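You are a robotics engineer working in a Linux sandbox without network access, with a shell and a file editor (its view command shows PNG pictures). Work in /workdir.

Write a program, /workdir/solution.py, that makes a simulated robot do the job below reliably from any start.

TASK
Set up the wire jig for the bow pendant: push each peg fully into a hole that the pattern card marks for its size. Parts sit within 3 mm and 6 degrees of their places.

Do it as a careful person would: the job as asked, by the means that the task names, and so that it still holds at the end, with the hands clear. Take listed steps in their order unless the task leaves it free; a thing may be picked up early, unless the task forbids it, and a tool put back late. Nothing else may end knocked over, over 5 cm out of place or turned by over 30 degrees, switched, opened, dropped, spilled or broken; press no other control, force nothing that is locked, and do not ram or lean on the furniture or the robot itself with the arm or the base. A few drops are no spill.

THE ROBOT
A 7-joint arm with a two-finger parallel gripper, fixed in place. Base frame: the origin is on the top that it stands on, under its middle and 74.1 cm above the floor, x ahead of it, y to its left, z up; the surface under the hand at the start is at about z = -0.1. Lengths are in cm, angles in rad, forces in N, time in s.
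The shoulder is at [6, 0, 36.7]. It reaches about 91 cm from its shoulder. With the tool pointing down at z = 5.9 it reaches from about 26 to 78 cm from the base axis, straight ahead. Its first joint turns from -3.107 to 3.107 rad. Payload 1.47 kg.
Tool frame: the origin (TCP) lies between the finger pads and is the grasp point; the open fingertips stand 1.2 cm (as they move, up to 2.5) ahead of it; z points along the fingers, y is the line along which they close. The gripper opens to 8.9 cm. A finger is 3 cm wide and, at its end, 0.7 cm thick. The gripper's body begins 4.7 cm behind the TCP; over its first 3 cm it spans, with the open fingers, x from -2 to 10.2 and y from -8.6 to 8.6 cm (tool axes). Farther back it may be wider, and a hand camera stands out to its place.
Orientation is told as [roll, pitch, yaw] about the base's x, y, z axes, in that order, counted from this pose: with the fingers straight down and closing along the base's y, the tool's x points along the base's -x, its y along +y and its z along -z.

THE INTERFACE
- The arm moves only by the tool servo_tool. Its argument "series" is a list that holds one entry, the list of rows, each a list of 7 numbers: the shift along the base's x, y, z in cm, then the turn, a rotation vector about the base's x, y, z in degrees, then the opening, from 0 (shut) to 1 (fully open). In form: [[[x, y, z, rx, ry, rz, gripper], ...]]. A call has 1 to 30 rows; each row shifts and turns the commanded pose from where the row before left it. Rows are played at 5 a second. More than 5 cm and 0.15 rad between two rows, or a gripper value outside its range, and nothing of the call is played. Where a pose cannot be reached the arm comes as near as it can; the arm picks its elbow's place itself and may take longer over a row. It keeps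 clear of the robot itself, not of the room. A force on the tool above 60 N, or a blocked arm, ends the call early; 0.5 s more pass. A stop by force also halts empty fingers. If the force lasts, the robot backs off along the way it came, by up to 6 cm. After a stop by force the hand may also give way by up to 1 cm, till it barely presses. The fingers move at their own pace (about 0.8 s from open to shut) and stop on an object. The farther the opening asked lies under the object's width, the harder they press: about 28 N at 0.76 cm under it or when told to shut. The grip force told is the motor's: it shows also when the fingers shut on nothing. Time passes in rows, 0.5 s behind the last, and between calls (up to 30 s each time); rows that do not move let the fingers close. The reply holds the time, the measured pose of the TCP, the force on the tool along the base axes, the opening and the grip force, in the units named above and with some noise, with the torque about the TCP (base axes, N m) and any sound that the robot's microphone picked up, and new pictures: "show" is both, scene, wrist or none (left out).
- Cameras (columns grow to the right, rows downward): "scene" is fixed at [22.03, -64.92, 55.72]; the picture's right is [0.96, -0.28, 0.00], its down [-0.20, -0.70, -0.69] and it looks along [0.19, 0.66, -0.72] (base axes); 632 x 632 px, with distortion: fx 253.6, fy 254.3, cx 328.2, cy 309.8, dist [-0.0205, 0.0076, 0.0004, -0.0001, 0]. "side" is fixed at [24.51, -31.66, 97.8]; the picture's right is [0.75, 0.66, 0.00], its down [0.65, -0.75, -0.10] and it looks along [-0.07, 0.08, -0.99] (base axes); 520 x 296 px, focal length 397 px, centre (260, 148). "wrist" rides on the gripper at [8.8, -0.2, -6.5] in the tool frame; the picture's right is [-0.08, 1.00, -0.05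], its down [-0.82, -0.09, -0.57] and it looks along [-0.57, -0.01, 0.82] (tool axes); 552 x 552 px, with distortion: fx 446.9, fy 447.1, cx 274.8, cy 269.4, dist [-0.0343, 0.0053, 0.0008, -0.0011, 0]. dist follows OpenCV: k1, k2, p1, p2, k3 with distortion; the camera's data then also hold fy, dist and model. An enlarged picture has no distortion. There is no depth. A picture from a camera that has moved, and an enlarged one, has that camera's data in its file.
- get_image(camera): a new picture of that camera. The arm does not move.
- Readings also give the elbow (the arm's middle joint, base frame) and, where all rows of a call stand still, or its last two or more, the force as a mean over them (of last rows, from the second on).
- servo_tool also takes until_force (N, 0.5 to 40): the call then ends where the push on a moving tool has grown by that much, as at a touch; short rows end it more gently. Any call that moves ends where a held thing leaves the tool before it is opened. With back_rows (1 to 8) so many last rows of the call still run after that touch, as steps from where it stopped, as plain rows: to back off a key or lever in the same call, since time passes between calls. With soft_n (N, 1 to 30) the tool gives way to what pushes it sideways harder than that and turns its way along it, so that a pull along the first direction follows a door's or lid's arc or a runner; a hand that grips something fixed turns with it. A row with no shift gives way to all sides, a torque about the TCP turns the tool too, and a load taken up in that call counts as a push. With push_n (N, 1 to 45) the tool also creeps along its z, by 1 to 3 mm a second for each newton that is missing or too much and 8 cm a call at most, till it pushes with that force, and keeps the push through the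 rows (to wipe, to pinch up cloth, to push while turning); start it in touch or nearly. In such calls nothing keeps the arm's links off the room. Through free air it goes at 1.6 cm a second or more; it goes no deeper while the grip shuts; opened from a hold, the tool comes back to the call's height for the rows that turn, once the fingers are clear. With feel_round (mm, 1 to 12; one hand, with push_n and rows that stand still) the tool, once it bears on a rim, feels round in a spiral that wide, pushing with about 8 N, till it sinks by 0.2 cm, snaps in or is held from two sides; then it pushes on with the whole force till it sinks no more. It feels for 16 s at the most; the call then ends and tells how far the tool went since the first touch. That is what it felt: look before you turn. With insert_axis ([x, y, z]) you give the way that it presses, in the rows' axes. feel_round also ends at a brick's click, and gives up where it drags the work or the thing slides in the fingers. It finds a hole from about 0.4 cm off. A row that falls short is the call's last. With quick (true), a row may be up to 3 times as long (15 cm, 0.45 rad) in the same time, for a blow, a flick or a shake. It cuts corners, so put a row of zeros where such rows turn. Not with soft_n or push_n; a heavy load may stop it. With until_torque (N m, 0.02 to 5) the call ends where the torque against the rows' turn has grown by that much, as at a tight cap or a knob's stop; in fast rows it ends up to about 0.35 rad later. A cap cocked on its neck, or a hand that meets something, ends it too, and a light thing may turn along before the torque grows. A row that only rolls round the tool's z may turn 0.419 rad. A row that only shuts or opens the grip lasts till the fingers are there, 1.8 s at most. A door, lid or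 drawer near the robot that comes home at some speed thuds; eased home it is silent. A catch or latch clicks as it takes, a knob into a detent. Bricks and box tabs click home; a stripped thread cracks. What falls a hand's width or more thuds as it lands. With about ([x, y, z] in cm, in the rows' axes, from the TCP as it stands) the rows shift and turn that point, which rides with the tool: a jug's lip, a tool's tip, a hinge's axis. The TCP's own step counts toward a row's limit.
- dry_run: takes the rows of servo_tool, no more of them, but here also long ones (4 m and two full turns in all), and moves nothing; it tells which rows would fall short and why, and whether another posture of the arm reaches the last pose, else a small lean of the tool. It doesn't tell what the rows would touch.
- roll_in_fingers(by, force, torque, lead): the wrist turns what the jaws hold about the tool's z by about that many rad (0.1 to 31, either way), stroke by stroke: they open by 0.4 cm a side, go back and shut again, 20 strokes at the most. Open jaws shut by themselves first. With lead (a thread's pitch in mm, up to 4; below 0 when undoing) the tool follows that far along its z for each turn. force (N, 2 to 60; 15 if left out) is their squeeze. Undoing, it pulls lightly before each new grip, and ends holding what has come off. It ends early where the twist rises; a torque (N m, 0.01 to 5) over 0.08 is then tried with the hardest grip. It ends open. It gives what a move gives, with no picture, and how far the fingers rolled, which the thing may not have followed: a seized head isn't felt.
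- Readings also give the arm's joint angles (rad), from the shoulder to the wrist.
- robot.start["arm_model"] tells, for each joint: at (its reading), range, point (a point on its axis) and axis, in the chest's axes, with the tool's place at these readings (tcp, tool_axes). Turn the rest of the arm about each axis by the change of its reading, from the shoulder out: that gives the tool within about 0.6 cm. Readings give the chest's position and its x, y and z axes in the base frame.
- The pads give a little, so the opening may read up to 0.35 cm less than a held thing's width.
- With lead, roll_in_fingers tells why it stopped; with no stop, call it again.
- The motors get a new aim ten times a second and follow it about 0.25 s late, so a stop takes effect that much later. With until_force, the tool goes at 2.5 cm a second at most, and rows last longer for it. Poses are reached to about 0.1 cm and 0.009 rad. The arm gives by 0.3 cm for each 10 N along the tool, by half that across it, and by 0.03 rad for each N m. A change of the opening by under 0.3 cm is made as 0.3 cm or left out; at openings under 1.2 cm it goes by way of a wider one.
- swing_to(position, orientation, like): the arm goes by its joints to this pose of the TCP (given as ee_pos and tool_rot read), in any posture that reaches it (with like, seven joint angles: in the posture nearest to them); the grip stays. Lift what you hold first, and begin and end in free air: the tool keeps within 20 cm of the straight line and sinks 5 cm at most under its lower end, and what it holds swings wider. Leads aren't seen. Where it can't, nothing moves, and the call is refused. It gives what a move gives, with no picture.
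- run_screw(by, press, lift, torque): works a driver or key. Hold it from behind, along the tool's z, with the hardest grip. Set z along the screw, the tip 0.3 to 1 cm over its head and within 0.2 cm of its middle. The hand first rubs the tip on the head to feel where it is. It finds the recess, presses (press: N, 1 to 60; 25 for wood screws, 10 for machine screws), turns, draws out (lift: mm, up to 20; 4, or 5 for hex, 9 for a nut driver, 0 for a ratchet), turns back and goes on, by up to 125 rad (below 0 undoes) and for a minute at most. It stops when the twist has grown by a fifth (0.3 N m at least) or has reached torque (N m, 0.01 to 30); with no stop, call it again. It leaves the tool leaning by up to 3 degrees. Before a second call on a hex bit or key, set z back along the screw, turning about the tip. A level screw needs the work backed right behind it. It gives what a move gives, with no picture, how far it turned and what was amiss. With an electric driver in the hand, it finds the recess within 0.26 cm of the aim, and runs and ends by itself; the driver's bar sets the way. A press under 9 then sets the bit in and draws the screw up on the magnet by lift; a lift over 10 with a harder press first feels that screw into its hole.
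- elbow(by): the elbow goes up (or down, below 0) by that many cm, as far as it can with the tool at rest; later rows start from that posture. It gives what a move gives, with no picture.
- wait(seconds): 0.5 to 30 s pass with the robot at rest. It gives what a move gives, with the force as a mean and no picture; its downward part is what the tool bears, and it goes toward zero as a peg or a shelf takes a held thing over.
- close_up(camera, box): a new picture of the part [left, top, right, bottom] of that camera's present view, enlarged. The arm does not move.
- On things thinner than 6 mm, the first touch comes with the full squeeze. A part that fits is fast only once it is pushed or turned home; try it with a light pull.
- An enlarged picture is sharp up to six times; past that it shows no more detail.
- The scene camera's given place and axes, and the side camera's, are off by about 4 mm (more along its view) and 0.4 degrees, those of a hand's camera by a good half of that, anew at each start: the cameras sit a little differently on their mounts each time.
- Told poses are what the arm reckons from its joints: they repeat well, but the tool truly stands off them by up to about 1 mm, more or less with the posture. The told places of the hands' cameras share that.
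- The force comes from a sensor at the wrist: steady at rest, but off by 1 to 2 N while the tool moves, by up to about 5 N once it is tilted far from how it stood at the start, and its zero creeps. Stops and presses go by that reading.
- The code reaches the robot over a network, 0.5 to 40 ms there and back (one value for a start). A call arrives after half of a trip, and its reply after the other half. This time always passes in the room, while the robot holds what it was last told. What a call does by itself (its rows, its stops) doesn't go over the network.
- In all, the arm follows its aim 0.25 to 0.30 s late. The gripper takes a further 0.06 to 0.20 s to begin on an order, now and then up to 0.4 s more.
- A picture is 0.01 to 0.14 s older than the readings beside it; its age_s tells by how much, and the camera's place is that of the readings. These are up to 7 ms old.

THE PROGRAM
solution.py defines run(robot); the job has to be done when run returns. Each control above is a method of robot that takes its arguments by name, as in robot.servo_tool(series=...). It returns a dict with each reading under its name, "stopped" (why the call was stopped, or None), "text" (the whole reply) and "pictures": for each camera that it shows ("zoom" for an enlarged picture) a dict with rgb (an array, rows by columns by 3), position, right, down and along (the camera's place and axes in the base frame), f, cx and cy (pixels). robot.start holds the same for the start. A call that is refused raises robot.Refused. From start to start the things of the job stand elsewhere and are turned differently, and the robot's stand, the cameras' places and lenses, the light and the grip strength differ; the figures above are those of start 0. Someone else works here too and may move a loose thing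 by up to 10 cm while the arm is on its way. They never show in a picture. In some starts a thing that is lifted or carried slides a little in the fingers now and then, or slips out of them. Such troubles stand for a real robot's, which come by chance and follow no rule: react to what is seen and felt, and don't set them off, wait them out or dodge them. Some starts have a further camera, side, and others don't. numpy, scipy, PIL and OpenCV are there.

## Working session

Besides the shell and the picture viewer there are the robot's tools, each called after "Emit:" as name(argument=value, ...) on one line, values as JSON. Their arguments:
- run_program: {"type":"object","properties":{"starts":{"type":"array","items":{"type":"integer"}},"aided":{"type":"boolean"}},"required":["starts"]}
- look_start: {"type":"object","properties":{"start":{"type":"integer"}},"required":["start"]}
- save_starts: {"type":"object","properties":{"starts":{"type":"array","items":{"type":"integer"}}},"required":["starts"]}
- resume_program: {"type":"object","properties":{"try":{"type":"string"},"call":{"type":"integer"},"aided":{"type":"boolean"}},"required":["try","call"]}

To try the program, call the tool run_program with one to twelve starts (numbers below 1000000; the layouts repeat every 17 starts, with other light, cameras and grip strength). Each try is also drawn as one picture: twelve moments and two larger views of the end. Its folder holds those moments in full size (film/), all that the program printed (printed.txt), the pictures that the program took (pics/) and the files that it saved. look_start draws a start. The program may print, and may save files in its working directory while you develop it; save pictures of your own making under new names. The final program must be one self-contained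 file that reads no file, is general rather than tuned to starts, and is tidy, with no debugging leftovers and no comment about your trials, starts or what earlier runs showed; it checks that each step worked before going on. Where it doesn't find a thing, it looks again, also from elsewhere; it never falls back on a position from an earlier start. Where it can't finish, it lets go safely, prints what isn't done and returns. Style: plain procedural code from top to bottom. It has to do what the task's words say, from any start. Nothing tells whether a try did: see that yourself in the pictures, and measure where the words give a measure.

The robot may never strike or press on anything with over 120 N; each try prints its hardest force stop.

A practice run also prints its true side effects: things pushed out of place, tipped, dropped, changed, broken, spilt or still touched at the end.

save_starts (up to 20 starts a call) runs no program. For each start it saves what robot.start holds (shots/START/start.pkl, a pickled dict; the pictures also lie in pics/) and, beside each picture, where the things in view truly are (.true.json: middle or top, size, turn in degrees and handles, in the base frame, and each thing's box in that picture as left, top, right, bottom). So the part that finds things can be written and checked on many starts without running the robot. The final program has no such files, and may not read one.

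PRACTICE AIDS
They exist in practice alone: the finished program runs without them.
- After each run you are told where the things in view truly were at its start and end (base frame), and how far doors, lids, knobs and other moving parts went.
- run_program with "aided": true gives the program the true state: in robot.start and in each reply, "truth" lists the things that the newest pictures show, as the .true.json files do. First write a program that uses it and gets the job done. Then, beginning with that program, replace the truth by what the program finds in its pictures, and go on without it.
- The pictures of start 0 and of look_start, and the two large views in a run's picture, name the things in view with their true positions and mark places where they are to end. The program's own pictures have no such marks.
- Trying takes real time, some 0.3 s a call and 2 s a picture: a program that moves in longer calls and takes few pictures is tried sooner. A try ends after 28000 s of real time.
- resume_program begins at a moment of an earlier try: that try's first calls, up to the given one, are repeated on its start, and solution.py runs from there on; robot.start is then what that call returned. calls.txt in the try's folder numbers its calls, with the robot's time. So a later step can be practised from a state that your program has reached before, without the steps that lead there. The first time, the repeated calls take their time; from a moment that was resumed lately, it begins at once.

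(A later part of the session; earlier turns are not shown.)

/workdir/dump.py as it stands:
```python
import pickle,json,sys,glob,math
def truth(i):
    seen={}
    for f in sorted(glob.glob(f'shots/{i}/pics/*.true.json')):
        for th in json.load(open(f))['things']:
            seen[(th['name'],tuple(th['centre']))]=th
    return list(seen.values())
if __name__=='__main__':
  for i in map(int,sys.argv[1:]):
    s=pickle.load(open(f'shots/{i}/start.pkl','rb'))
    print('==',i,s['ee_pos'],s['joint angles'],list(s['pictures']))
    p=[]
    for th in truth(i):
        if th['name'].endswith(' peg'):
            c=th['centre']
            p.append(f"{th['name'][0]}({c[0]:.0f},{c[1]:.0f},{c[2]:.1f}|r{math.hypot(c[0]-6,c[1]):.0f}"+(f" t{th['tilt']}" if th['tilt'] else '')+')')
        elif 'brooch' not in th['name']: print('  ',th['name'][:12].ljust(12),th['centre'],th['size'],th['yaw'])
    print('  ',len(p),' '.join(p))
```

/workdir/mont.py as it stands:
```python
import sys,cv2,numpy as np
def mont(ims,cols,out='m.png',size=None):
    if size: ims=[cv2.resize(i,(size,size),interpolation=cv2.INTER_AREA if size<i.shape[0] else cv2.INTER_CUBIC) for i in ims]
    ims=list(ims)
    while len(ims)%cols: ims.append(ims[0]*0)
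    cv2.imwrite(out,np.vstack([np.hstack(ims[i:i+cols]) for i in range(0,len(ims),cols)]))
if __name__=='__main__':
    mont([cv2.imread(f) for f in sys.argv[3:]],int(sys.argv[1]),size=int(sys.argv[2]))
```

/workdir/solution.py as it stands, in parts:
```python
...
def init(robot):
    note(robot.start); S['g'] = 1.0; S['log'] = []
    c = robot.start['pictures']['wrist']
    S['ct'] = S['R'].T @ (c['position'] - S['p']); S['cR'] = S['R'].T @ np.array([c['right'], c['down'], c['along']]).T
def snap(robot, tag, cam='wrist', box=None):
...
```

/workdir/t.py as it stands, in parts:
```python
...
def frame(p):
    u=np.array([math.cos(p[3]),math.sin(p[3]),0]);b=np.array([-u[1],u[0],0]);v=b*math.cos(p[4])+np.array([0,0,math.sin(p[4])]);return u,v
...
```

```bash
cd /workdir; python3 dump.py 17 34 18 35 52 19 22 23 | grep -v steel
```

```text
== 17 [46.16, -3.04, 26.44] [1.401, -0.744, -1.318, 2.328, -0.789, 1.18, -2.604] ['scene', 'wrist', 'side']
   wire jig pla [29.6, -13.7, 0.7] [22.4, 14.0, 1.6] -91.0
   pattern card [52.8, -15.7, 13.2] [42.0, 19.3, 26.5] -86.0
   left peg blo [27.8, 6.9, 0.8] [9.4, 18.9, 1.8] -88.0
   11 s(21,9,2.2|r17) m(26,13,1.3|r24) l(33,16,1.0|r32 t91) s(24,0,0.5|r18 t90) m(40,3,0.7|r34 t90) m(26,-42,1.3|r46) s(32,-41,1.3|r49) l(17,-30,1.0|r32 t91) s(20,-38,1.3|r41) m(39,-41,1.3|r52) s(40,-38,1.3|r51)
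== 34 [44.41, -13.09, 31.43] [-1.857, -0.894, 1.211, 2.222, 0.833, 1.408, 2.138] ['scene', 'wrist', 'side']
   wire jig pla [29.6, -13.7, 0.7] [22.4, 14.0, 1.6] -91.0
   pattern card [52.8, -15.7, 13.2] [42.0, 19.3, 26.5] -86.0
   left peg blo [27.8, 6.9, 0.8] [9.4, 18.9, 1.8] -88.0
   right peg bl [29.6, -35.1, 0.8] [9.4, 18.9, 1.8] -88.0
   12 s(21,9,2.2|r17) m(26,13,1.3|r24) s(22,12,1.3|r20) l(33,16,1.0|r31 t91) s(24,1,0.5|r18 t90) m(40,3,0.7|r34 t90) m(26,-42,1.3|r46) s(32,-41,1.3|r49) l(15,-32,1.0|r33 t91) s(20,-38,1.3|r41) m(39,-41,1.3|r52) s(40,-38,1.3|r51)
== 18 [43.11, -16.87, 33.8] [-1.049, -0.257, 0.576, 2.232, 0.152, 1.129, 2.585] ['scene', 'wrist', 'side']
   wire jig pla [54.6, 20.5, 0.1] [23.3, 14.6, 1.6] 3.0
   10 s(28,25,0.8|r33) l(27,17,0.8|r27) s(40,23,0.8|r41) m(40,20,0.8|r39) m(69,11,0.8|r64) s(81,29,0.8|r81) l(76,6,0.8|r70) s(82,20,0.8|r78) m(70,7,0.8|r65) s(69,18,0.8|r66)
== 35 [47.54, 24.3, 30.38] [0.222, 0.065, 0.314, 2.037, -0.023, 1.044, -2.595] ['scene', 'wrist', 'side']
   wire jig pla [54.6, 20.5, 0.1] [23.3, 14.6, 1.6] 3.0
   pattern card [51.6, 44.1, 12.6] [42.0, 19.3, 26.5] -6.0
   left peg blo [33.8, 20.9, 0.2] [9.7, 19.6, 1.8] -4.0
   12 s(37,32,-0.1|r44 t90) m(40,26,0.1|r43 t90) s(28,25,0.8|r33) l(27,17,0.8|r27) s(40,23,0.8|r41) m(40,20,0.8|r39) m(69,11,0.8|r64) s(81,29,0.8|r81) l(76,6,0.8|r70) s(82,20,0.8|r78) m(70,7,0.8|r65) s(69,18,0.8|r66)
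== 52 [46.17, 3.3, 26.04] [1.51, -0.621, -1.312, 2.347, -0.688, 1.089, -2.525] ['scene', 'wrist', 'side']
   wire jig pla [54.6, 20.5, 0.1] [23.3, 14.6, 1.6] 3.0
   left peg blo [33.8, 20.9, 0.2] [9.7, 19.6, 1.8] -4.0
   right peg bl [75.6, 17.7, 0.2] [9.7, 19.6, 1.8] -4.0
   pattern card [51.6, 44.1, 12.6] [42.0, 19.3, 26.5] -6.0
   9 s(37,34,-0.1|r46 t90) m(41,27,0.1|r44 t90) l(27,17,0.8|r27) m(40,20,0.8|r39) m(69,11,0.8|r64) l(76,6,0.8|r70) s(82,20,0.8|r78) m(70,7,0.8|r65) s(69,18,0.8|r66)
== 19 [26.0, -31.97, 31.17] [-1.1, -0.293, 0.082, 2.386, 0.026, 1.047, 2.107] ['scene', 'wrist', 'side']
   wire jig pla [27.9, -21.8, 0.7] [23.0, 14.4, 1.6] -90.0
   right peg bl [28.8, -41.6, 0.8] [9.6, 19.4, 1.8] -86.0
   pattern card [51.4, -21.1, 13.1] [42.0, 19.3, 26.5] -88.0
   left peg blo [24.6, -0.5, 0.8] [9.6, 19.4, 1.8] -83.0
   12 s(28,7,0.5|r22 t90) m(29,-7,0.7|r24 t90) s(37,-4,1.3|r31) l(27,-8,1.0|r23 t91) s(25,6,1.3|r20) m(32,-2,2.2|r26) m(19,-48,1.3|r50) s(17,-39,0.5|r40 t90) l(33,-48,1.3|r55) s(40,-45,1.3|r57) m(22,-36,0.7|r39 t90) s(40,-38,1.3|r51)
== 22 [42.81, 27.18, 30.65] [0.524, -0.019, 0.113, 2.124, 0.002, 1.037, -2.508] ['scene', 'wrist', 'side']
   wire jig pla [48.6, 30.5, 0.1] [21.4, 13.4, 1.5] 176.0
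   left peg blo [26.6, 29.8, 0.2] [8.9, 18.0, 1.7] -3.0
   pattern card [47.1, 53.5, 12.7] [42.0, 19.3, 26.5] 1.0
   right peg bl [68.6, 27.9, 0.2] [8.9, 18.0, 1.7] -3.0
   12 s(20,26,0.7|r30) m(35,34,0.1|r45 t90) s(25,34,1.6|r39) l(33,39,0.4|r47 t91) s(33,30,0.7|r40) m(28,40,0.7|r46) m(75,20,0.1|r72 t90) s(62,24,0.7|r61) l(74,24,0.7|r73) s(64,16,-0.1|r60 t90) m(63,39,0.7|r69) s(63,28,0.7|r64)
== 23 [50.54, -17.24, 27.36] [-0.072, 0.087, -0.304, 2.101, 0.033, 0.956, 2.747] ['scene', 'wrist', 'side']
   wire jig pla [53.1, 21.9, 0.3] [22.1, 13.8, 1.5] -1.0
   7 m(26,32,1.0|r38) l(34,35,0.6|r45 t91) m(25,14,1.0|r23) m(67,26,1.0|r66) l(67,11,1.0|r62) s(73,11,0.1|r68 t90) m(80,26,1.0|r78)
```

```bash
cd /workdir; mkdir -p src; cat > src/p0_head.py <<'E'
"""Set up the wire jig: put every peg into a hole that the pattern card marks for its size.

Lengths are in cm, angles in rad, forces in N; places are in the base frame.
"""
import itertools
import math
from types import SimpleNamespace as Record

import cv2
import numpy as np
from scipy.optimize import least_squares
from scipy.spatial.transform import Rotation

UP = np.array([0.0, 0.0, 1.0])
TOOL_DOWN = np.diag([-1.0, 1.0, -1.0])

# The gripper.
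FULL_WIDTH = 8.87
PAD_HALF = 1.5
PAD_END = 2.52

# The kit's proportions. Its real size is these times world.scale, which is measured.
SMALL, MEDIUM, LARGE = range(3)
SIZE_NAMES = ("small", "medium", "large")
HEAD_RADII = (0.6, 0.8, 1.1)
HEAD_LENGTH = 2.0
PIN_RADIUS = 0.3
PIN_LENGTH = 0.9
PITCH = 2.2
PLATE_SIZE = np.array([23.1, 14.45, 1.6])
BLOCK_SIZE = np.array([19.5, 9.65, 1.8])
BLOCK_HOLES = np.array([[2.8 * i - 7.0, 2.4 * (-1) ** i, 0.0] for i in range(6)])
ANVIL_SIZE = np.array([9.2, 9.2, 2.8])
CARD_PITCH = 3.4
CARD_SLOPE = math.radians(60)
CARD_HEIGHT = 27.0

# The hole grid in pitches from its middle: columns 1 to 9 along x, rows A to E down y.
HOLE_NAMES = [row + str(column) for row in "ABCDE" for column in range(1, 10)]
GRID = np.array([[x, y, 0.0] for y in range(2, -3, -1) for x in range(-4, 5)])

arm = Record()
world = Record()


# ---------------------------------------------------------------- geometry

def norm(v):
    return np.linalg.norm(v, axis=-1)


def unit(v):
    return v / np.maximum(norm(v), 1e-9)[..., None]


def turn(vector):
    return Rotation.from_rotvec(vector).as_matrix()


def turn_between(first, second):
    """The rotation vector that takes the first axes to the second."""
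    return Rotation.from_matrix(second @ np.swapaxes(first, -1, -2)).as_rotvec()


def yawed(yaw, slope=0.0):
    return turn([0, 0, yaw]) @ turn([slope, 0, 0])


def heading(angle):
    return np.stack([np.cos(angle), np.sin(angle), np.zeros_like(angle)], -1)


def circle(count):
    return np.arange(count) * 2 * math.pi / count


def lattice(*values):
    return np.array(list(itertools.product(*values)), float)


def box(centre, half, axes=np.eye(3), is_round=False):
    """A box, or with is_round a cylinder about the third of its axes."""
    return Record(centre=np.array(centre, float), half=np.array(half, float), axes=axes,
                  is_round=is_round)


def corners(solid):
    return solid.centre + (lattice((-1, 1), (-1, 1), (-1, 1)) * solid.half) @ solid.axes.T


def distance_to(solid, points):
    local = np.abs((points - solid.centre) @ solid.axes)
    if solid.is_round:
        local[..., 0] = local[..., 1] = np.hypot(local[..., 0], local[..., 1])
    over = (local - solid.half)[..., int(solid.is_round):]
    return norm(np.maximum(over, 0)) + np.minimum(over.max(-1), 0)


def hidden(points, eye, solids):
    """Which of the points lie behind one of the boxes, as seen from the eye."""
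    result = np.zeros(np.broadcast(points, eye).shape[:-1], bool)
    for solid in solids:
        start = (points - solid.centre) @ solid.axes
        way = (eye - points) @ solid.axes + 1e-9
        low, high = (-solid.half - start) / way, (solid.half - start) / way
        enter, leave = np.minimum(low, high).max(-1), np.maximum(low, high).min(-1)
        result |= (enter < leave) & (leave > 0) & (enter < 1)
    return result

E
cat > src/p1_arm.py <<'E'

# ---------------------------------------------------------------- the arm and what it may hit

def set_up_arm(robot):
    start = robot.start
    model, chest = start["arm_model"], np.array(start["chest position"])
    arm.robot = robot
    arm.rest = np.array(model["at"])
    arm.limits = np.array(model["range"]) + [0.16, -0.16]
    arm.pivots = np.array(model["point"]) + chest
    arm.hinges = unit(np.array(model["axis"]))
    arm.rest_position = np.array(model["tcp"]) + chest
    arm.rest_axes = np.array(model["tool_axes"]).T
    arm.opening = FULL_WIDTH
    arm.held = None
    take_readings(start)
    camera = start["pictures"]["wrist"]
    arm.lens = (camera["position"] - arm.position) @ arm.axes
    arm.lens_axes = arm.axes.T @ np.array([camera["right"], camera["down"], camera["along"]]).T
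    arm.lens_shift, arm.lens_turn = np.zeros(3), np.eye(3)


def take_readings(reply):
    arm.position = np.array(reply["ee_pos"], float)
    arm.axes = Rotation.from_euler("xyz", reply["tool_rot"]).as_matrix() @ TOOL_DOWN
    arm.joints = np.array(reply["joint angles"], float)
    arm.width = reply["gripper_width"]
    arm.force = np.array(reply.get("mean force", reply["wrist_force"]), float)
    return reply


def forward(joints):
    """Tool places, tool axes, joint places and joint axes for rows of joint angles."""
    spin, shift = np.tile(np.eye(3), (len(joints), 1, 1)), np.zeros((len(joints), 3))
    pivots, hinges = [], []
    for pivot, hinge, angles in zip(arm.pivots, arm.hinges, (joints - arm.rest).T):
        pivots.append(spin @ pivot + shift)
        hinges.append(spin @ hinge)
        spin = spin @ turn(angles[:, None] * hinge)
        shift = pivots[-1] - spin @ pivot
    return (spin @ arm.rest_position + shift, spin @ arm.rest_axes,
            np.stack(pivots, 1), np.stack(hinges, 1))


def inverse(positions, axes, near=None):
    """Joint angles for rows of tool poses, elbow up or near the given ones, and which fit."""
    if near is None:
        wrist = positions - 24.7 * axes[:, :, 2] - arm.pivots[0]
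        joints = np.tile([0.0, 0.3, 0.0, 2.0, 0.0, 0.7, 0.0], (len(positions), 1))
        joints[:, 0] = np.arctan2(wrist[:, 1], wrist[:, 0])
        rest = np.swapaxes(forward(joints)[1], 1, 2) @ axes
        joints[:, 6] = np.arctan2(rest[:, 1, 0] - rest[:, 0, 1], rest[:, 0, 0] + rest[:, 1, 1])
    else:
        joints = np.array(np.broadcast_to(near, (len(positions), 7)))
    ease = np.array([1, 1, 0.25, 1, 1, 1, 1])
    for _ in range(40):
        reached, reached_axes, pivots, hinges = forward(joints)
        error = np.hstack([(positions - reached) / 30, turn_between(reached_axes, axes)])
        effect = np.dstack([np.cross(hinges, reached[:, None] - pivots) / 30, hinges])
        effect = effect * ease[:, None]
        damped = np.swapaxes(effect, 1, 2) @ effect + 5e-4 * np.eye(6)
        step = (effect @ np.linalg.solve(damped, error[..., None]))[..., 0] * ease
        joints += step / np.maximum(1, np.abs(step).max(1, keepdims=True) / 0.4)
        joints[:, :6] = np.clip(joints[:, :6], arm.limits[:6, 0], arm.limits[:6, 1])
        joints[:, 3] = np.maximum(joints[:, 3], 0.62)
    if near is None:
        joints[:, 6] = (joints[:, 6] + math.pi) % (2 * math.pi) - math.pi
    within = np.abs(joints[:, 6]) < arm.limits[6, 1]
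    return np.clip(joints, *arm.limits.T), within & (norm(error) < 0.002)


def finger_boxes(width):
    """Pads and their backing in the tool frame; the fingers draw back as they open."""
    end = PAD_END - 5.87 + math.sqrt(5.87 ** 2 - (width / 2 - 0.8) ** 2)
    return [part for side in (-1, 1) for part in (
        box([0, side * (width / 2 + 0.35), end - 2.0], [PAD_HALF, 0.35, 2.0]),
        box([0, side * (width / 2 + 1.0), end - 2.4], [0.9, 0.3, 1.6]))]


def finger_balls(width, spacing=0.5):
    """Points on the fingers, as rows of x, y, z and a radius of nought."""
    points = []
    for part in finger_boxes(width):
        along_x, along_z = (np.linspace(-h, h, int(2 * h / spacing) + 2) for h in part.half[::2])
        points.append(part.centre + lattice(along_x, (-part.half[1], part.half[1]), along_z))
    return np.pad(np.vstack(points), ((0, 0), (0, 1)))


def hand_balls(width):
    """Balls (x, y, z, radius) that cover the links, the body, the wrist and the camera."""
    balls = [[x, side * (width / 2 + out), z + width / 12, 1.3] for x in (-0.7, 0.7)
             for side in (-1, 1) for out, z in ((0.9, -2.4), (2.5, -3.8), (4.3, -4.9))]
    balls += [[0, y, z, radius] for y in (-3.8, 0, 3.8) for z, radius in ((-6.5, 3.1), (-9.5, 3.6))]
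    balls += [[0, 0, -13, 5.2], [0, 0, -17, 6], [0, 0, -22, 5.5], [0, 0, -27, 6]]
    balls += [[-4, 0, -8.8, 2.8], [-4, 0, -11, 2.8], [6.3, 0, -10.5, 2.0]]
    balls += [[*(arm.lens - 1.3 * arm.lens_axes[:, 2]), 3.2]]
    return np.array(balls)


def stand_solids():
    """The robot's own stand: slab, foot, column and camera pole."""
    return [box([0.2, 4.2, 8.4], [14, 17.5, 1.8]), box([0, 0, 3], [14, 14, 4], is_round=True),
            box([6, 0, 26], [7, 7, 17], is_round=True),
            box([-10, 17, 60], [4.5, 4.5, 55], is_round=True)]


def card_solids():
    """The card with its prop, and the wall and shelves behind it."""
    card = world.card
    if card is None:
        return [box([0, 0, 0], [200, 200, CARD_HEIGHT])]
    level = yawed(card.yaw)
    half = np.array([6.2, 4.45, 2.5]) * card.pitch
    return [box(card.middle + card.axes @ [0, -0.25 * card.pitch, -half[2]], half, card.axes),
            box(card.middle + level @ [0, 30, 0], [90, 20, 120], level),
            box(card.middle + level @ [0, 10, 85], [90, 25, 30], level)]


def plate_solid():
    half = PLATE_SIZE * world.scale / 2
    return box(world.plate.middle - half[2] * UP, half, world.plate.axes)


def obstacles(but=None):
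    solids = stand_solids() + card_solids() + world.blocks + world.clutter
    if world.plate is not None:
        solids.append(plate_solid())
    for peg in world.loose + list(world.placed.values()):
        if peg is not but:
            solids += peg_solids(peg)
    return solids + [box([0, 0, world.table - 50], [200, 200, 50])]


def gap_of(points, radii, solids, enough=4.0):
    """The least gap between each row of balls and the solids, counted up to enough."""
    gap = np.full(len(points), enough)
    middle = points.mean(1)
    spread = (norm(points - middle[:, None]) + radii).max(1)
    for solid in solids:
        near = distance_to(solid, middle) - spread < gap
        if near.any():
            gap[near] = np.minimum(gap[near], (distance_to(solid, points[near]) - radii).min(1))
    return gap


def tool_gap(balls, positions, axes, solids):
    return gap_of(positions[:, None] + balls[:, :3] @ np.swapaxes(axes, -1, -2), balls[:, 3], solids)


def body_gap(joints, width, solids):
    """The least gap of the hand's body and the forearm to the solids and to each other."""
    positions, axes, pivots, _ = forward(joints)
    balls = hand_balls(width)
    hand = positions[:, None] + balls[:, :3] @ np.swapaxes(axes, 1, 2)
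    shares = np.linspace(0, 1, 7)[:, None]
    forearm = pivots[:, 3:4] * (1 - shares) + pivots[:, 4:5] * shares
    return np.min([gap_of(hand, balls[:, 3], solids), gap_of(forearm, 7.0, solids),
                   norm(forearm - hand[:, -1:]).min(1) - 9.0], 0)


# ---------------------------------------------------------------- moving

def play(rows, **options):
    series = [[[float(v) for v in row] + [float(arm.opening / FULL_WIDTH)] for row in rows]]
    return take_readings(arm.robot.servo_tool(series=series, **options))


def rest(rows=1, **options):
    return play([np.zeros(6)] * rows, **options)


def set_opening(width):
    if width != arm.opening:
        arm.opening = width
        rest(3)


def move_by(shift, spin=np.zeros(3), step=2.0, **options):
    """Move the tool in a straight line; tell whether the move ran to its end."""
    count = max(math.ceil(norm(shift) / step), math.ceil(norm(spin) / 0.1), 1)
    count = min(count, 30)
    return not play([np.r_[shift, np.degrees(spin)] / count] * count, **options)["stopped"]


def move_to(position, axes, **options):
    return move_by(position - arm.position, turn_between(arm.axes, axes), **options)


def way_is_clear(first, second, solids):
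    """Whether a move by the joints keeps well clear, or as clear as it is at its ends."""
    shares = np.linspace(0, 1, 6 + int(np.abs(second - first).max() / 0.04))
    joints = first + shares[:, None] * (second - first)
    positions, axes, _, _ = forward(joints)
    tips = finger_balls(arm.width, 1.5)
    if arm.held is not None:
        tips = np.vstack([tips, [*arm.held.middle, 2.0]])
    for gap, wanted in ((tool_gap(tips, positions, axes, solids), 2.5),
                        (body_gap(joints, arm.width, solids), 1.5)):
        from_ends = np.minimum(gap[0] + 4 * shares, gap[-1] + 4 * (1 - shares)) - 0.3
        if (gap < np.minimum(wanted, from_ends)).any():
            return False
    return True


def plan_way(goal):
    """Joint angles to pass on the way to the goal: direct, or raised at either end."""
    solids = obstacles()
    if way_is_clear(arm.joints, goal, solids):
        return [goal]
    ends = np.array([arm.joints, goal])
    positions, axes, _, _ = forward(ends)
    outward = (positions - arm.pivots[0]) * [1, 1, 0]
    to_mid_reach = 36 * unit(outward) - outward
    for lift, share in ((4, 0), (8, 0.1), (13, 0.2), (19, 0.4), (26, 0.6), (34, 1.0)):
        raised = positions + share * to_mid_reach
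        raised[:, 2] = np.minimum(raised[:, 2] + lift, 38)
        first, second = inverse(raised, axes, ends)[0]
        for stops in ([first], [second], [(first + second) / 2], [first, second]):
            way = [arm.joints] + stops + [goal]
            if all(way_is_clear(a, b, solids) for a, b in zip(way, way[1:])):
                return way[1:]
    return None


def travel(position, axes, joints):
    """Take the tool through free air to a pose; tell whether it got there."""
    way = plan_way(joints)
    if way is None:
        return False
    stops = []
    for first, second in zip([arm.joints] + way, way):
        pieces = 1 + int(np.abs(second - first)[:6].max() / 0.9)
        stops += list(np.linspace(first, second, pieces + 1)[1:])
    positions, all_axes, _, _ = forward(np.array(stops))
    positions[-1], all_axes[-1] = position, axes
    for stop, place, place_axes in zip(stops, positions, all_axes):
        angles = Rotation.from_matrix(place_axes @ TOOL_DOWN).as_euler("xyz")
        try:
            reply = arm.robot.swing_to(position=place.tolist(), orientation=angles.tolist(),
                                       like=stop.tolist())
        except arm.robot.Refused as why:
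            trace("refused", why, stop.round(2), arm.joints)  # DEV
            return False
        if take_readings(reply)["stopped"]:
            trace("swing stopped", reply["stopped"])  # DEV
            return False
        if np.abs(arm.joints - stop).max() > 0.3: trace("posture off", stop.round(2), arm.joints)  # DEV
    return norm(arm.position - position) < 0.5

E
cat > src/p2_cam.py <<'E'

# ---------------------------------------------------------------- the hand camera

def eye_of(shot):
    """A picture's camera place and axes, with the mount's measured error taken out."""
    return shot.position + shot.axes @ arm.lens_shift, shot.axes @ arm.lens_turn


def project(shot, points):
    eye, axes = eye_of(shot)
    local = (points - eye) @ axes
    depth = np.maximum(local[..., 2], 0.3)
    x, y = local[..., 0] / depth, local[..., 1] / depth
    k1, k2, p1, p2 = shot.dist[:4]
    r2 = np.minimum(x * x + y * y, 1.6)
    bulge = 1 + k1 * r2 + k2 * r2 * r2
    bent = np.stack([x * bulge + 2 * p1 * x * y + p2 * (r2 + 2 * x * x),
                     y * bulge + 2 * p2 * x * y + p1 * (r2 + 2 * y * y)], -1)
    return bent * shot.focal + shot.centre


def sample(image, pixels):
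    """The image's values at the pixels; nought outside it."""
    flat = np.clip(pixels, -9, 9999).reshape(-1, 2).astype(np.float32)
    padded = np.pad(flat, ((0, -len(flat) % 256), (0, 0))).reshape(-1, 256, 2)
    values = cv2.remap(image, padded, None, cv2.INTER_LINEAR)
    return values.reshape(-1, *image.shape[2:])[:len(flat)].reshape(
        pixels.shape[:-1] + image.shape[2:])


def in_view(shot, pixels):
    return sample(shot.clear, pixels) > 0.99


def blur(image, sigma):
    return cv2.GaussianBlur(image, (0, 0), sigma)


def paint(image, shot, points, value, margin=0):
    """Fill the outline that the points have in the picture."""
    pixels = np.clip(project(shot, points), -2e4, 2e4)
    hull = cv2.convexHull(np.round(pixels).astype(np.int32))
    cv2.fillConvexPoly(image, hull, value)
    if margin:
        cv2.polylines(image, [hull], True, value, 2 * margin)


def make_shot(picture):
    shot = Record(position=np.array(picture["position"]),
                  axes=np.array([picture["right"], picture["down"], picture["along"]]).T,
                  focal=np.array([picture["f"], picture.get("fy", picture["f"])]),
                  centre=np.array([picture["cx"], picture["cy"]]),
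                  dist=picture.get("dist", np.zeros(5)))
    shot.tool_axes = shot.axes @ arm.lens_axes.T
    shot.tool = shot.position - shot.tool_axes @ arm.lens
    shot.colour = np.log(blur(picture["rgb"].astype(np.float32), 0.7) + 12)
    shot.grey = shot.colour.mean(2)
    shot.clear = np.ones(shot.grey.shape, np.float32)
    links = [box([0, side * (arm.width / 2 + 2), -3.3], [PAD_HALF, 2, 1.6]) for side in (-1, 1)]
    for part in finger_boxes(arm.width) + links:
        paint(shot.clear, shot, shot.tool + corners(part) @ shot.tool_axes.T, 0, 8)
    return shot


def take_shot():
    picture = rest(show="wrist")["pictures"]["wrist"]
    keep(picture)  # DEV
    return make_shot(picture)


def look_at(target, distance, along=-UP, fussiness=6.0):
    """Take a picture of the target from about that distance, looking about that way."""
    axes = np.array([turn([0, 0, yaw]) @ turn([0, tilt, 0]) @ TOOL_DOWN
                     for yaw in circle(24) for tilt in (-0.5, -0.25, 0, 0.2, 0.4)] * 3)
    distances = np.repeat([1, 1.2, 1.5], len(axes) // 3) * distance
    sight = axes @ arm.lens_axes @ unit(np.array([0, -0.12, 1]))
    eyes = target - distances[:, None] * sight
    positions = eyes - axes @ arm.lens
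    joints, fits = inverse(positions, axes)
    solids = obstacles()
    fits &= body_gap(joints, arm.width, solids) > 1.5
    fits &= tool_gap(finger_balls(arm.width, 1.5), positions, axes, solids) > 3.5
    if world.card is not None:
        fits &= ~hidden(target + UP, eyes, stand_solids()[:1] + card_solids()[:1])
    cost = (fussiness * norm(sight - unit(along)) + 5 * distances / distance
            + np.abs(joints - arm.joints) @ [0.2, 0.2, 0.2, 0.2, 0.4, 0.2, 0.15])
    for index in [i for i in np.argsort(cost) if fits[i]][:6]:
        if travel(positions[index], axes[index], joints[index]):
            return take_shot()
    return None


def look_around():
    """Pictures all round the robot, from above everything that stands on the table."""
    move_by(max(0.0, CARD_HEIGHT + 7 - arm.position[2]) * UP)
    outward = (arm.position - arm.pivots[0]) * [1, 1, 0]
    move_by(32 * unit(outward) - outward, step=3.0)
    facing = math.atan2(outward[1], outward[0])
    for tilt in (1.35, 1.1):
        for angle in sorted(np.linspace(-1.5, 1.5, 7), key=lambda a: abs(a - facing)):
            joints = np.array([angle, -0.42, 0, 2.4, 0, tilt, math.copysign(2.8, arm.joints[6])])
            positions, axes, _, _ = forward(joints[None])
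            if travel(positions[0], axes[0], joints):
                yield take_shot()

E
cat > dev/hooks.py <<'E'

import pickle, time, copy, os
DEV = Record(n=0, tag='', t0=time.time(), truth={})
np.set_printoptions(precision=2, suppress=True, linewidth=170)
def trace(*a):
    print(f'[{DEV.n}]', *a, flush=True)
def keep(picture):
    os.makedirs('k', exist_ok=True)
    a = {k: v for k, v in vars(arm).items() if k != 'robot'}
    w = {k: v for k, v in vars(world).items() if k not in ('shots','bare')}
    p = dict(picture); p['rgb'] = cv2.imencode('.png', picture['rgb'])[1]
    pickle.dump(dict(picture=p, arm=a, world=w, tag=DEV.tag), open(f'k/{DEV.n:03d}.pkl', 'wb'))
    DEV.n += 1
E
cat > dev/collect.py <<'E'
def peg_solids(peg): return []
_tr = take_readings
def take_readings(reply):
    for t in reply.get('truth') or []:
        DEV.truth[(t['name'], tuple(t['centre']))] = t
    return _tr(reply)
def named(n): return [t for t in DEV.truth.values() if n in t['name']]
def run(robot):
    set_up_arm(robot)
    world.card = world.plate = None; world.blocks=[]; world.clutter=[]; world.loose=[]; world.placed={}; world.table=-0.4; world.scale=0.97
    DEV.tag='sweep'
    for shot in look_around():
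        if named('plate'):
            t = named('plate')[0]; pts = np.array(t['centre'])+GRID*2.5@yawed(math.radians(t['yaw'])).T
            if in_view(shot, project(shot, pts)).mean()>0.95: break
    t = named('plate')[0]; yaw=math.radians(t['yaw'])
    world.plate = Record(middle=np.array([*t['centre'][:2], t['foot_top_z'][1]]), yaw=yaw, axes=yawed(yaw)); P=world.plate
    back = P.axes[:,1]*np.sign(P.axes[:,1]@(P.middle-arm.pivots[0])); side=np.cross(back,UP)
    DEV.tag='card'
    for s in (-0.25,0.25):
        trace(look_at(P.middle+21*back+11*UP, 42, back-UP*0.9+s*side) is not None, arm.joints)
    t = named('card')[0]; yaw=math.radians(t['yaw'])
    world.card = Record(middle=np.array(t['centre'])+yawed(yaw)@[0,-1.6,0.4], yaw=yaw, axes=yawed(yaw,CARD_SLOPE), pitch=3.4)
    world.clutter=[box([0,0,0],[200,200,5])]
    DEV.tag='cal'
    for d,dist in ((back,22),(side,26),(-back,22),(-side,18)):
        trace(look_at(P.middle, dist, 0.55*d-UP) is not None, arm.joints)
    DEV.tag='survey'
    for u,v in [(-12,-7),(-24,-9),(-36,-7),(-36,7),(-24,9),(-12,7),(12,7),(24,9),(36,7),(36,-7),(24,-9),(12,-7)]:
        trace(look_at(P.middle+u*side+v*back, 28) is not None, arm.joints)
    pickle.dump(list(DEV.truth.values()), open('truth.pkl','wb'))
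    trace('done', time.time()-DEV.t0, time.process_time())
E
cat src/p0_head.py src/p1_arm.py src/p2_cam.py dev/hooks.py dev/collect.py > solution.py; python3 -c "import solution"; df -h . | tail -1
```

```text
/dev/vda        252G  1.6G   80G   2% /
```

Emit:
run_program(starts=[1], aided=true)

```text
start 1: the program ran to its end; ended at 73 s after 47 calls; force stops 0; side effects: none; picture: runs/005_start1/film.png
truly, at the start (base frame, cm): wire jig plate middle [54.6, 20.5, 0.1], turned 3.0 degrees; medium peg middle [40.5, 26.4, 0.1], turned -93.0 degrees; small peg middle [27.8, 25.3, 0.8], turned 1.0 degrees; large peg middle [27.0, 17.2, 0.8], turned 178.0 degrees; small peg middle [39.8, 22.8, 0.8], turned 94.0 degrees; medium peg middle [40.0, 19.6, 0.8], turned 3.0 degrees; medium peg middle [68.6, 11.3, 0.8], turned -146.0 degrees; small peg middle [81.4, 28.7, 0.8], turned -53.0 degrees; large peg middle [76.2, 6.2, 0.8], turned -34.0 degrees; small peg middle [81.6, 19.6, 0.8], turned 93.0 degrees; medium peg middle [70.5, 6.7, 0.8], turned 15.0 degrees; small peg middle [69.3, 17.7, 0.8], turned 34.0 degrees
truly, at the end (base frame, cm): wire jig plate middle [54.6, 20.5, 0.1], turned 3.0 degrees; medium peg middle [40.5, 26.4, 0.1], turned -93.0 degrees; small peg middle [27.8, 25.3, 0.8], turned 1.0 degrees; large peg middle [27.0, 17.2, 0.8], turned 178.0 degrees; small peg middle [39.8, 22.8, 0.8], turned 94.0 degrees; medium peg middle [40.0, 19.6, 0.8], turned 3.0 degrees; medium peg middle [68.6, 11.3, 0.8], turned -146.0 degrees; large peg middle [76.2, 6.2, 0.8], turned -34.0 degrees; small peg middle [81.6, 19.6, 0.8], turned 93.0 degrees; medium peg middle [70.5, 6.7, 0.8], turned 15.0 degrees; small peg middle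 [69.3, 17.7, 0.8], turned 34.0 degrees; right peg block middle [75.6, 17.7, 0.2], turned -4.0 degrees; pattern card middle [51.6, 44.1, 12.6], turned -6.0 degrees; left peg block middle [33.8, 20.9, 0.2], turned -4.0 degrees
[4] True [0.16 0.35 0.02 1.54 0.51 1.33 1.35]
[5] True [ 0.24 -0.2   0.05  2.25  0.56  0.89  1.8 ]
[6] True [ 0.44  0.46 -0.03  1.99  0.02  0.69  1.97]
[7] True [ 0.37  0.35  0.03  2.03 -0.01  0.75 -2.73]
[8] True [ 0.37  0.44  0.02  2.02 -0.01  0.68 -1.18]
[9] True [ 0.42  0.48 -0.    2.09  0.01  0.57  0.4 ]
[10] True [ 0.48  0.39 -0.04  1.91 -0.12  1.22  2.86]
[11] True [ 0.56  0.01  0.04  2.43 -0.19  1.07  2.82]
[12] True [ 1.04 -0.34  0.04  2.79 -0.19  1.05  2.78]
[13] True [ 1.14  0.04  0.21  2.4  -0.22  1.07  2.8 ]
[14] True [ 1.1   0.23  0.01  2.16 -0.3   1.08  2.6 ]
[15] True [ 0.91  0.38 -0.02  1.95 -0.35  1.08  2.41]
[16] True [ 0.67  0.71 -0.04  1.46 -0.46  0.95  1.69]
[17] True [ 0.53  0.9  -0.01  1.19 -0.39  0.8   1.02]
[18] True [ 0.29  1.02 -0.    1.13  0.23  0.51  2.73]
[19] True [ 0.15  1.17  0.05  0.75 -0.01  0.83 -0.1 ]
[20] True [ 0.15  0.64  0.02  1.7   0.07  0.41 -0.16]
[21] True [ 0.23  0.33  0.    2.22  0.06  0.2  -0.08]
[21] done 47.29565954208374 2.547841362
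```

```bash
cd /workdir; d=$(ls -d runs/* | tail -1); head -5 $d/printed.txt; python3 mont.py 6 330 $d/pics/*wrist.png
```

```text
[4] True [0.16 0.35 0.02 1.54 0.51 1.33 1.35]
[5] True [ 0.24 -0.2   0.05  2.25  0.56  0.89  1.8 ]
[6] True [ 0.44  0.46 -0.03  1.99  0.02  0.69  1.97]
[7] True [ 0.37  0.35  0.03  2.03 -0.01  0.75 -2.73]
[8] True [ 0.37  0.44  0.02  2.02 -0.01  0.68 -1.18]
```

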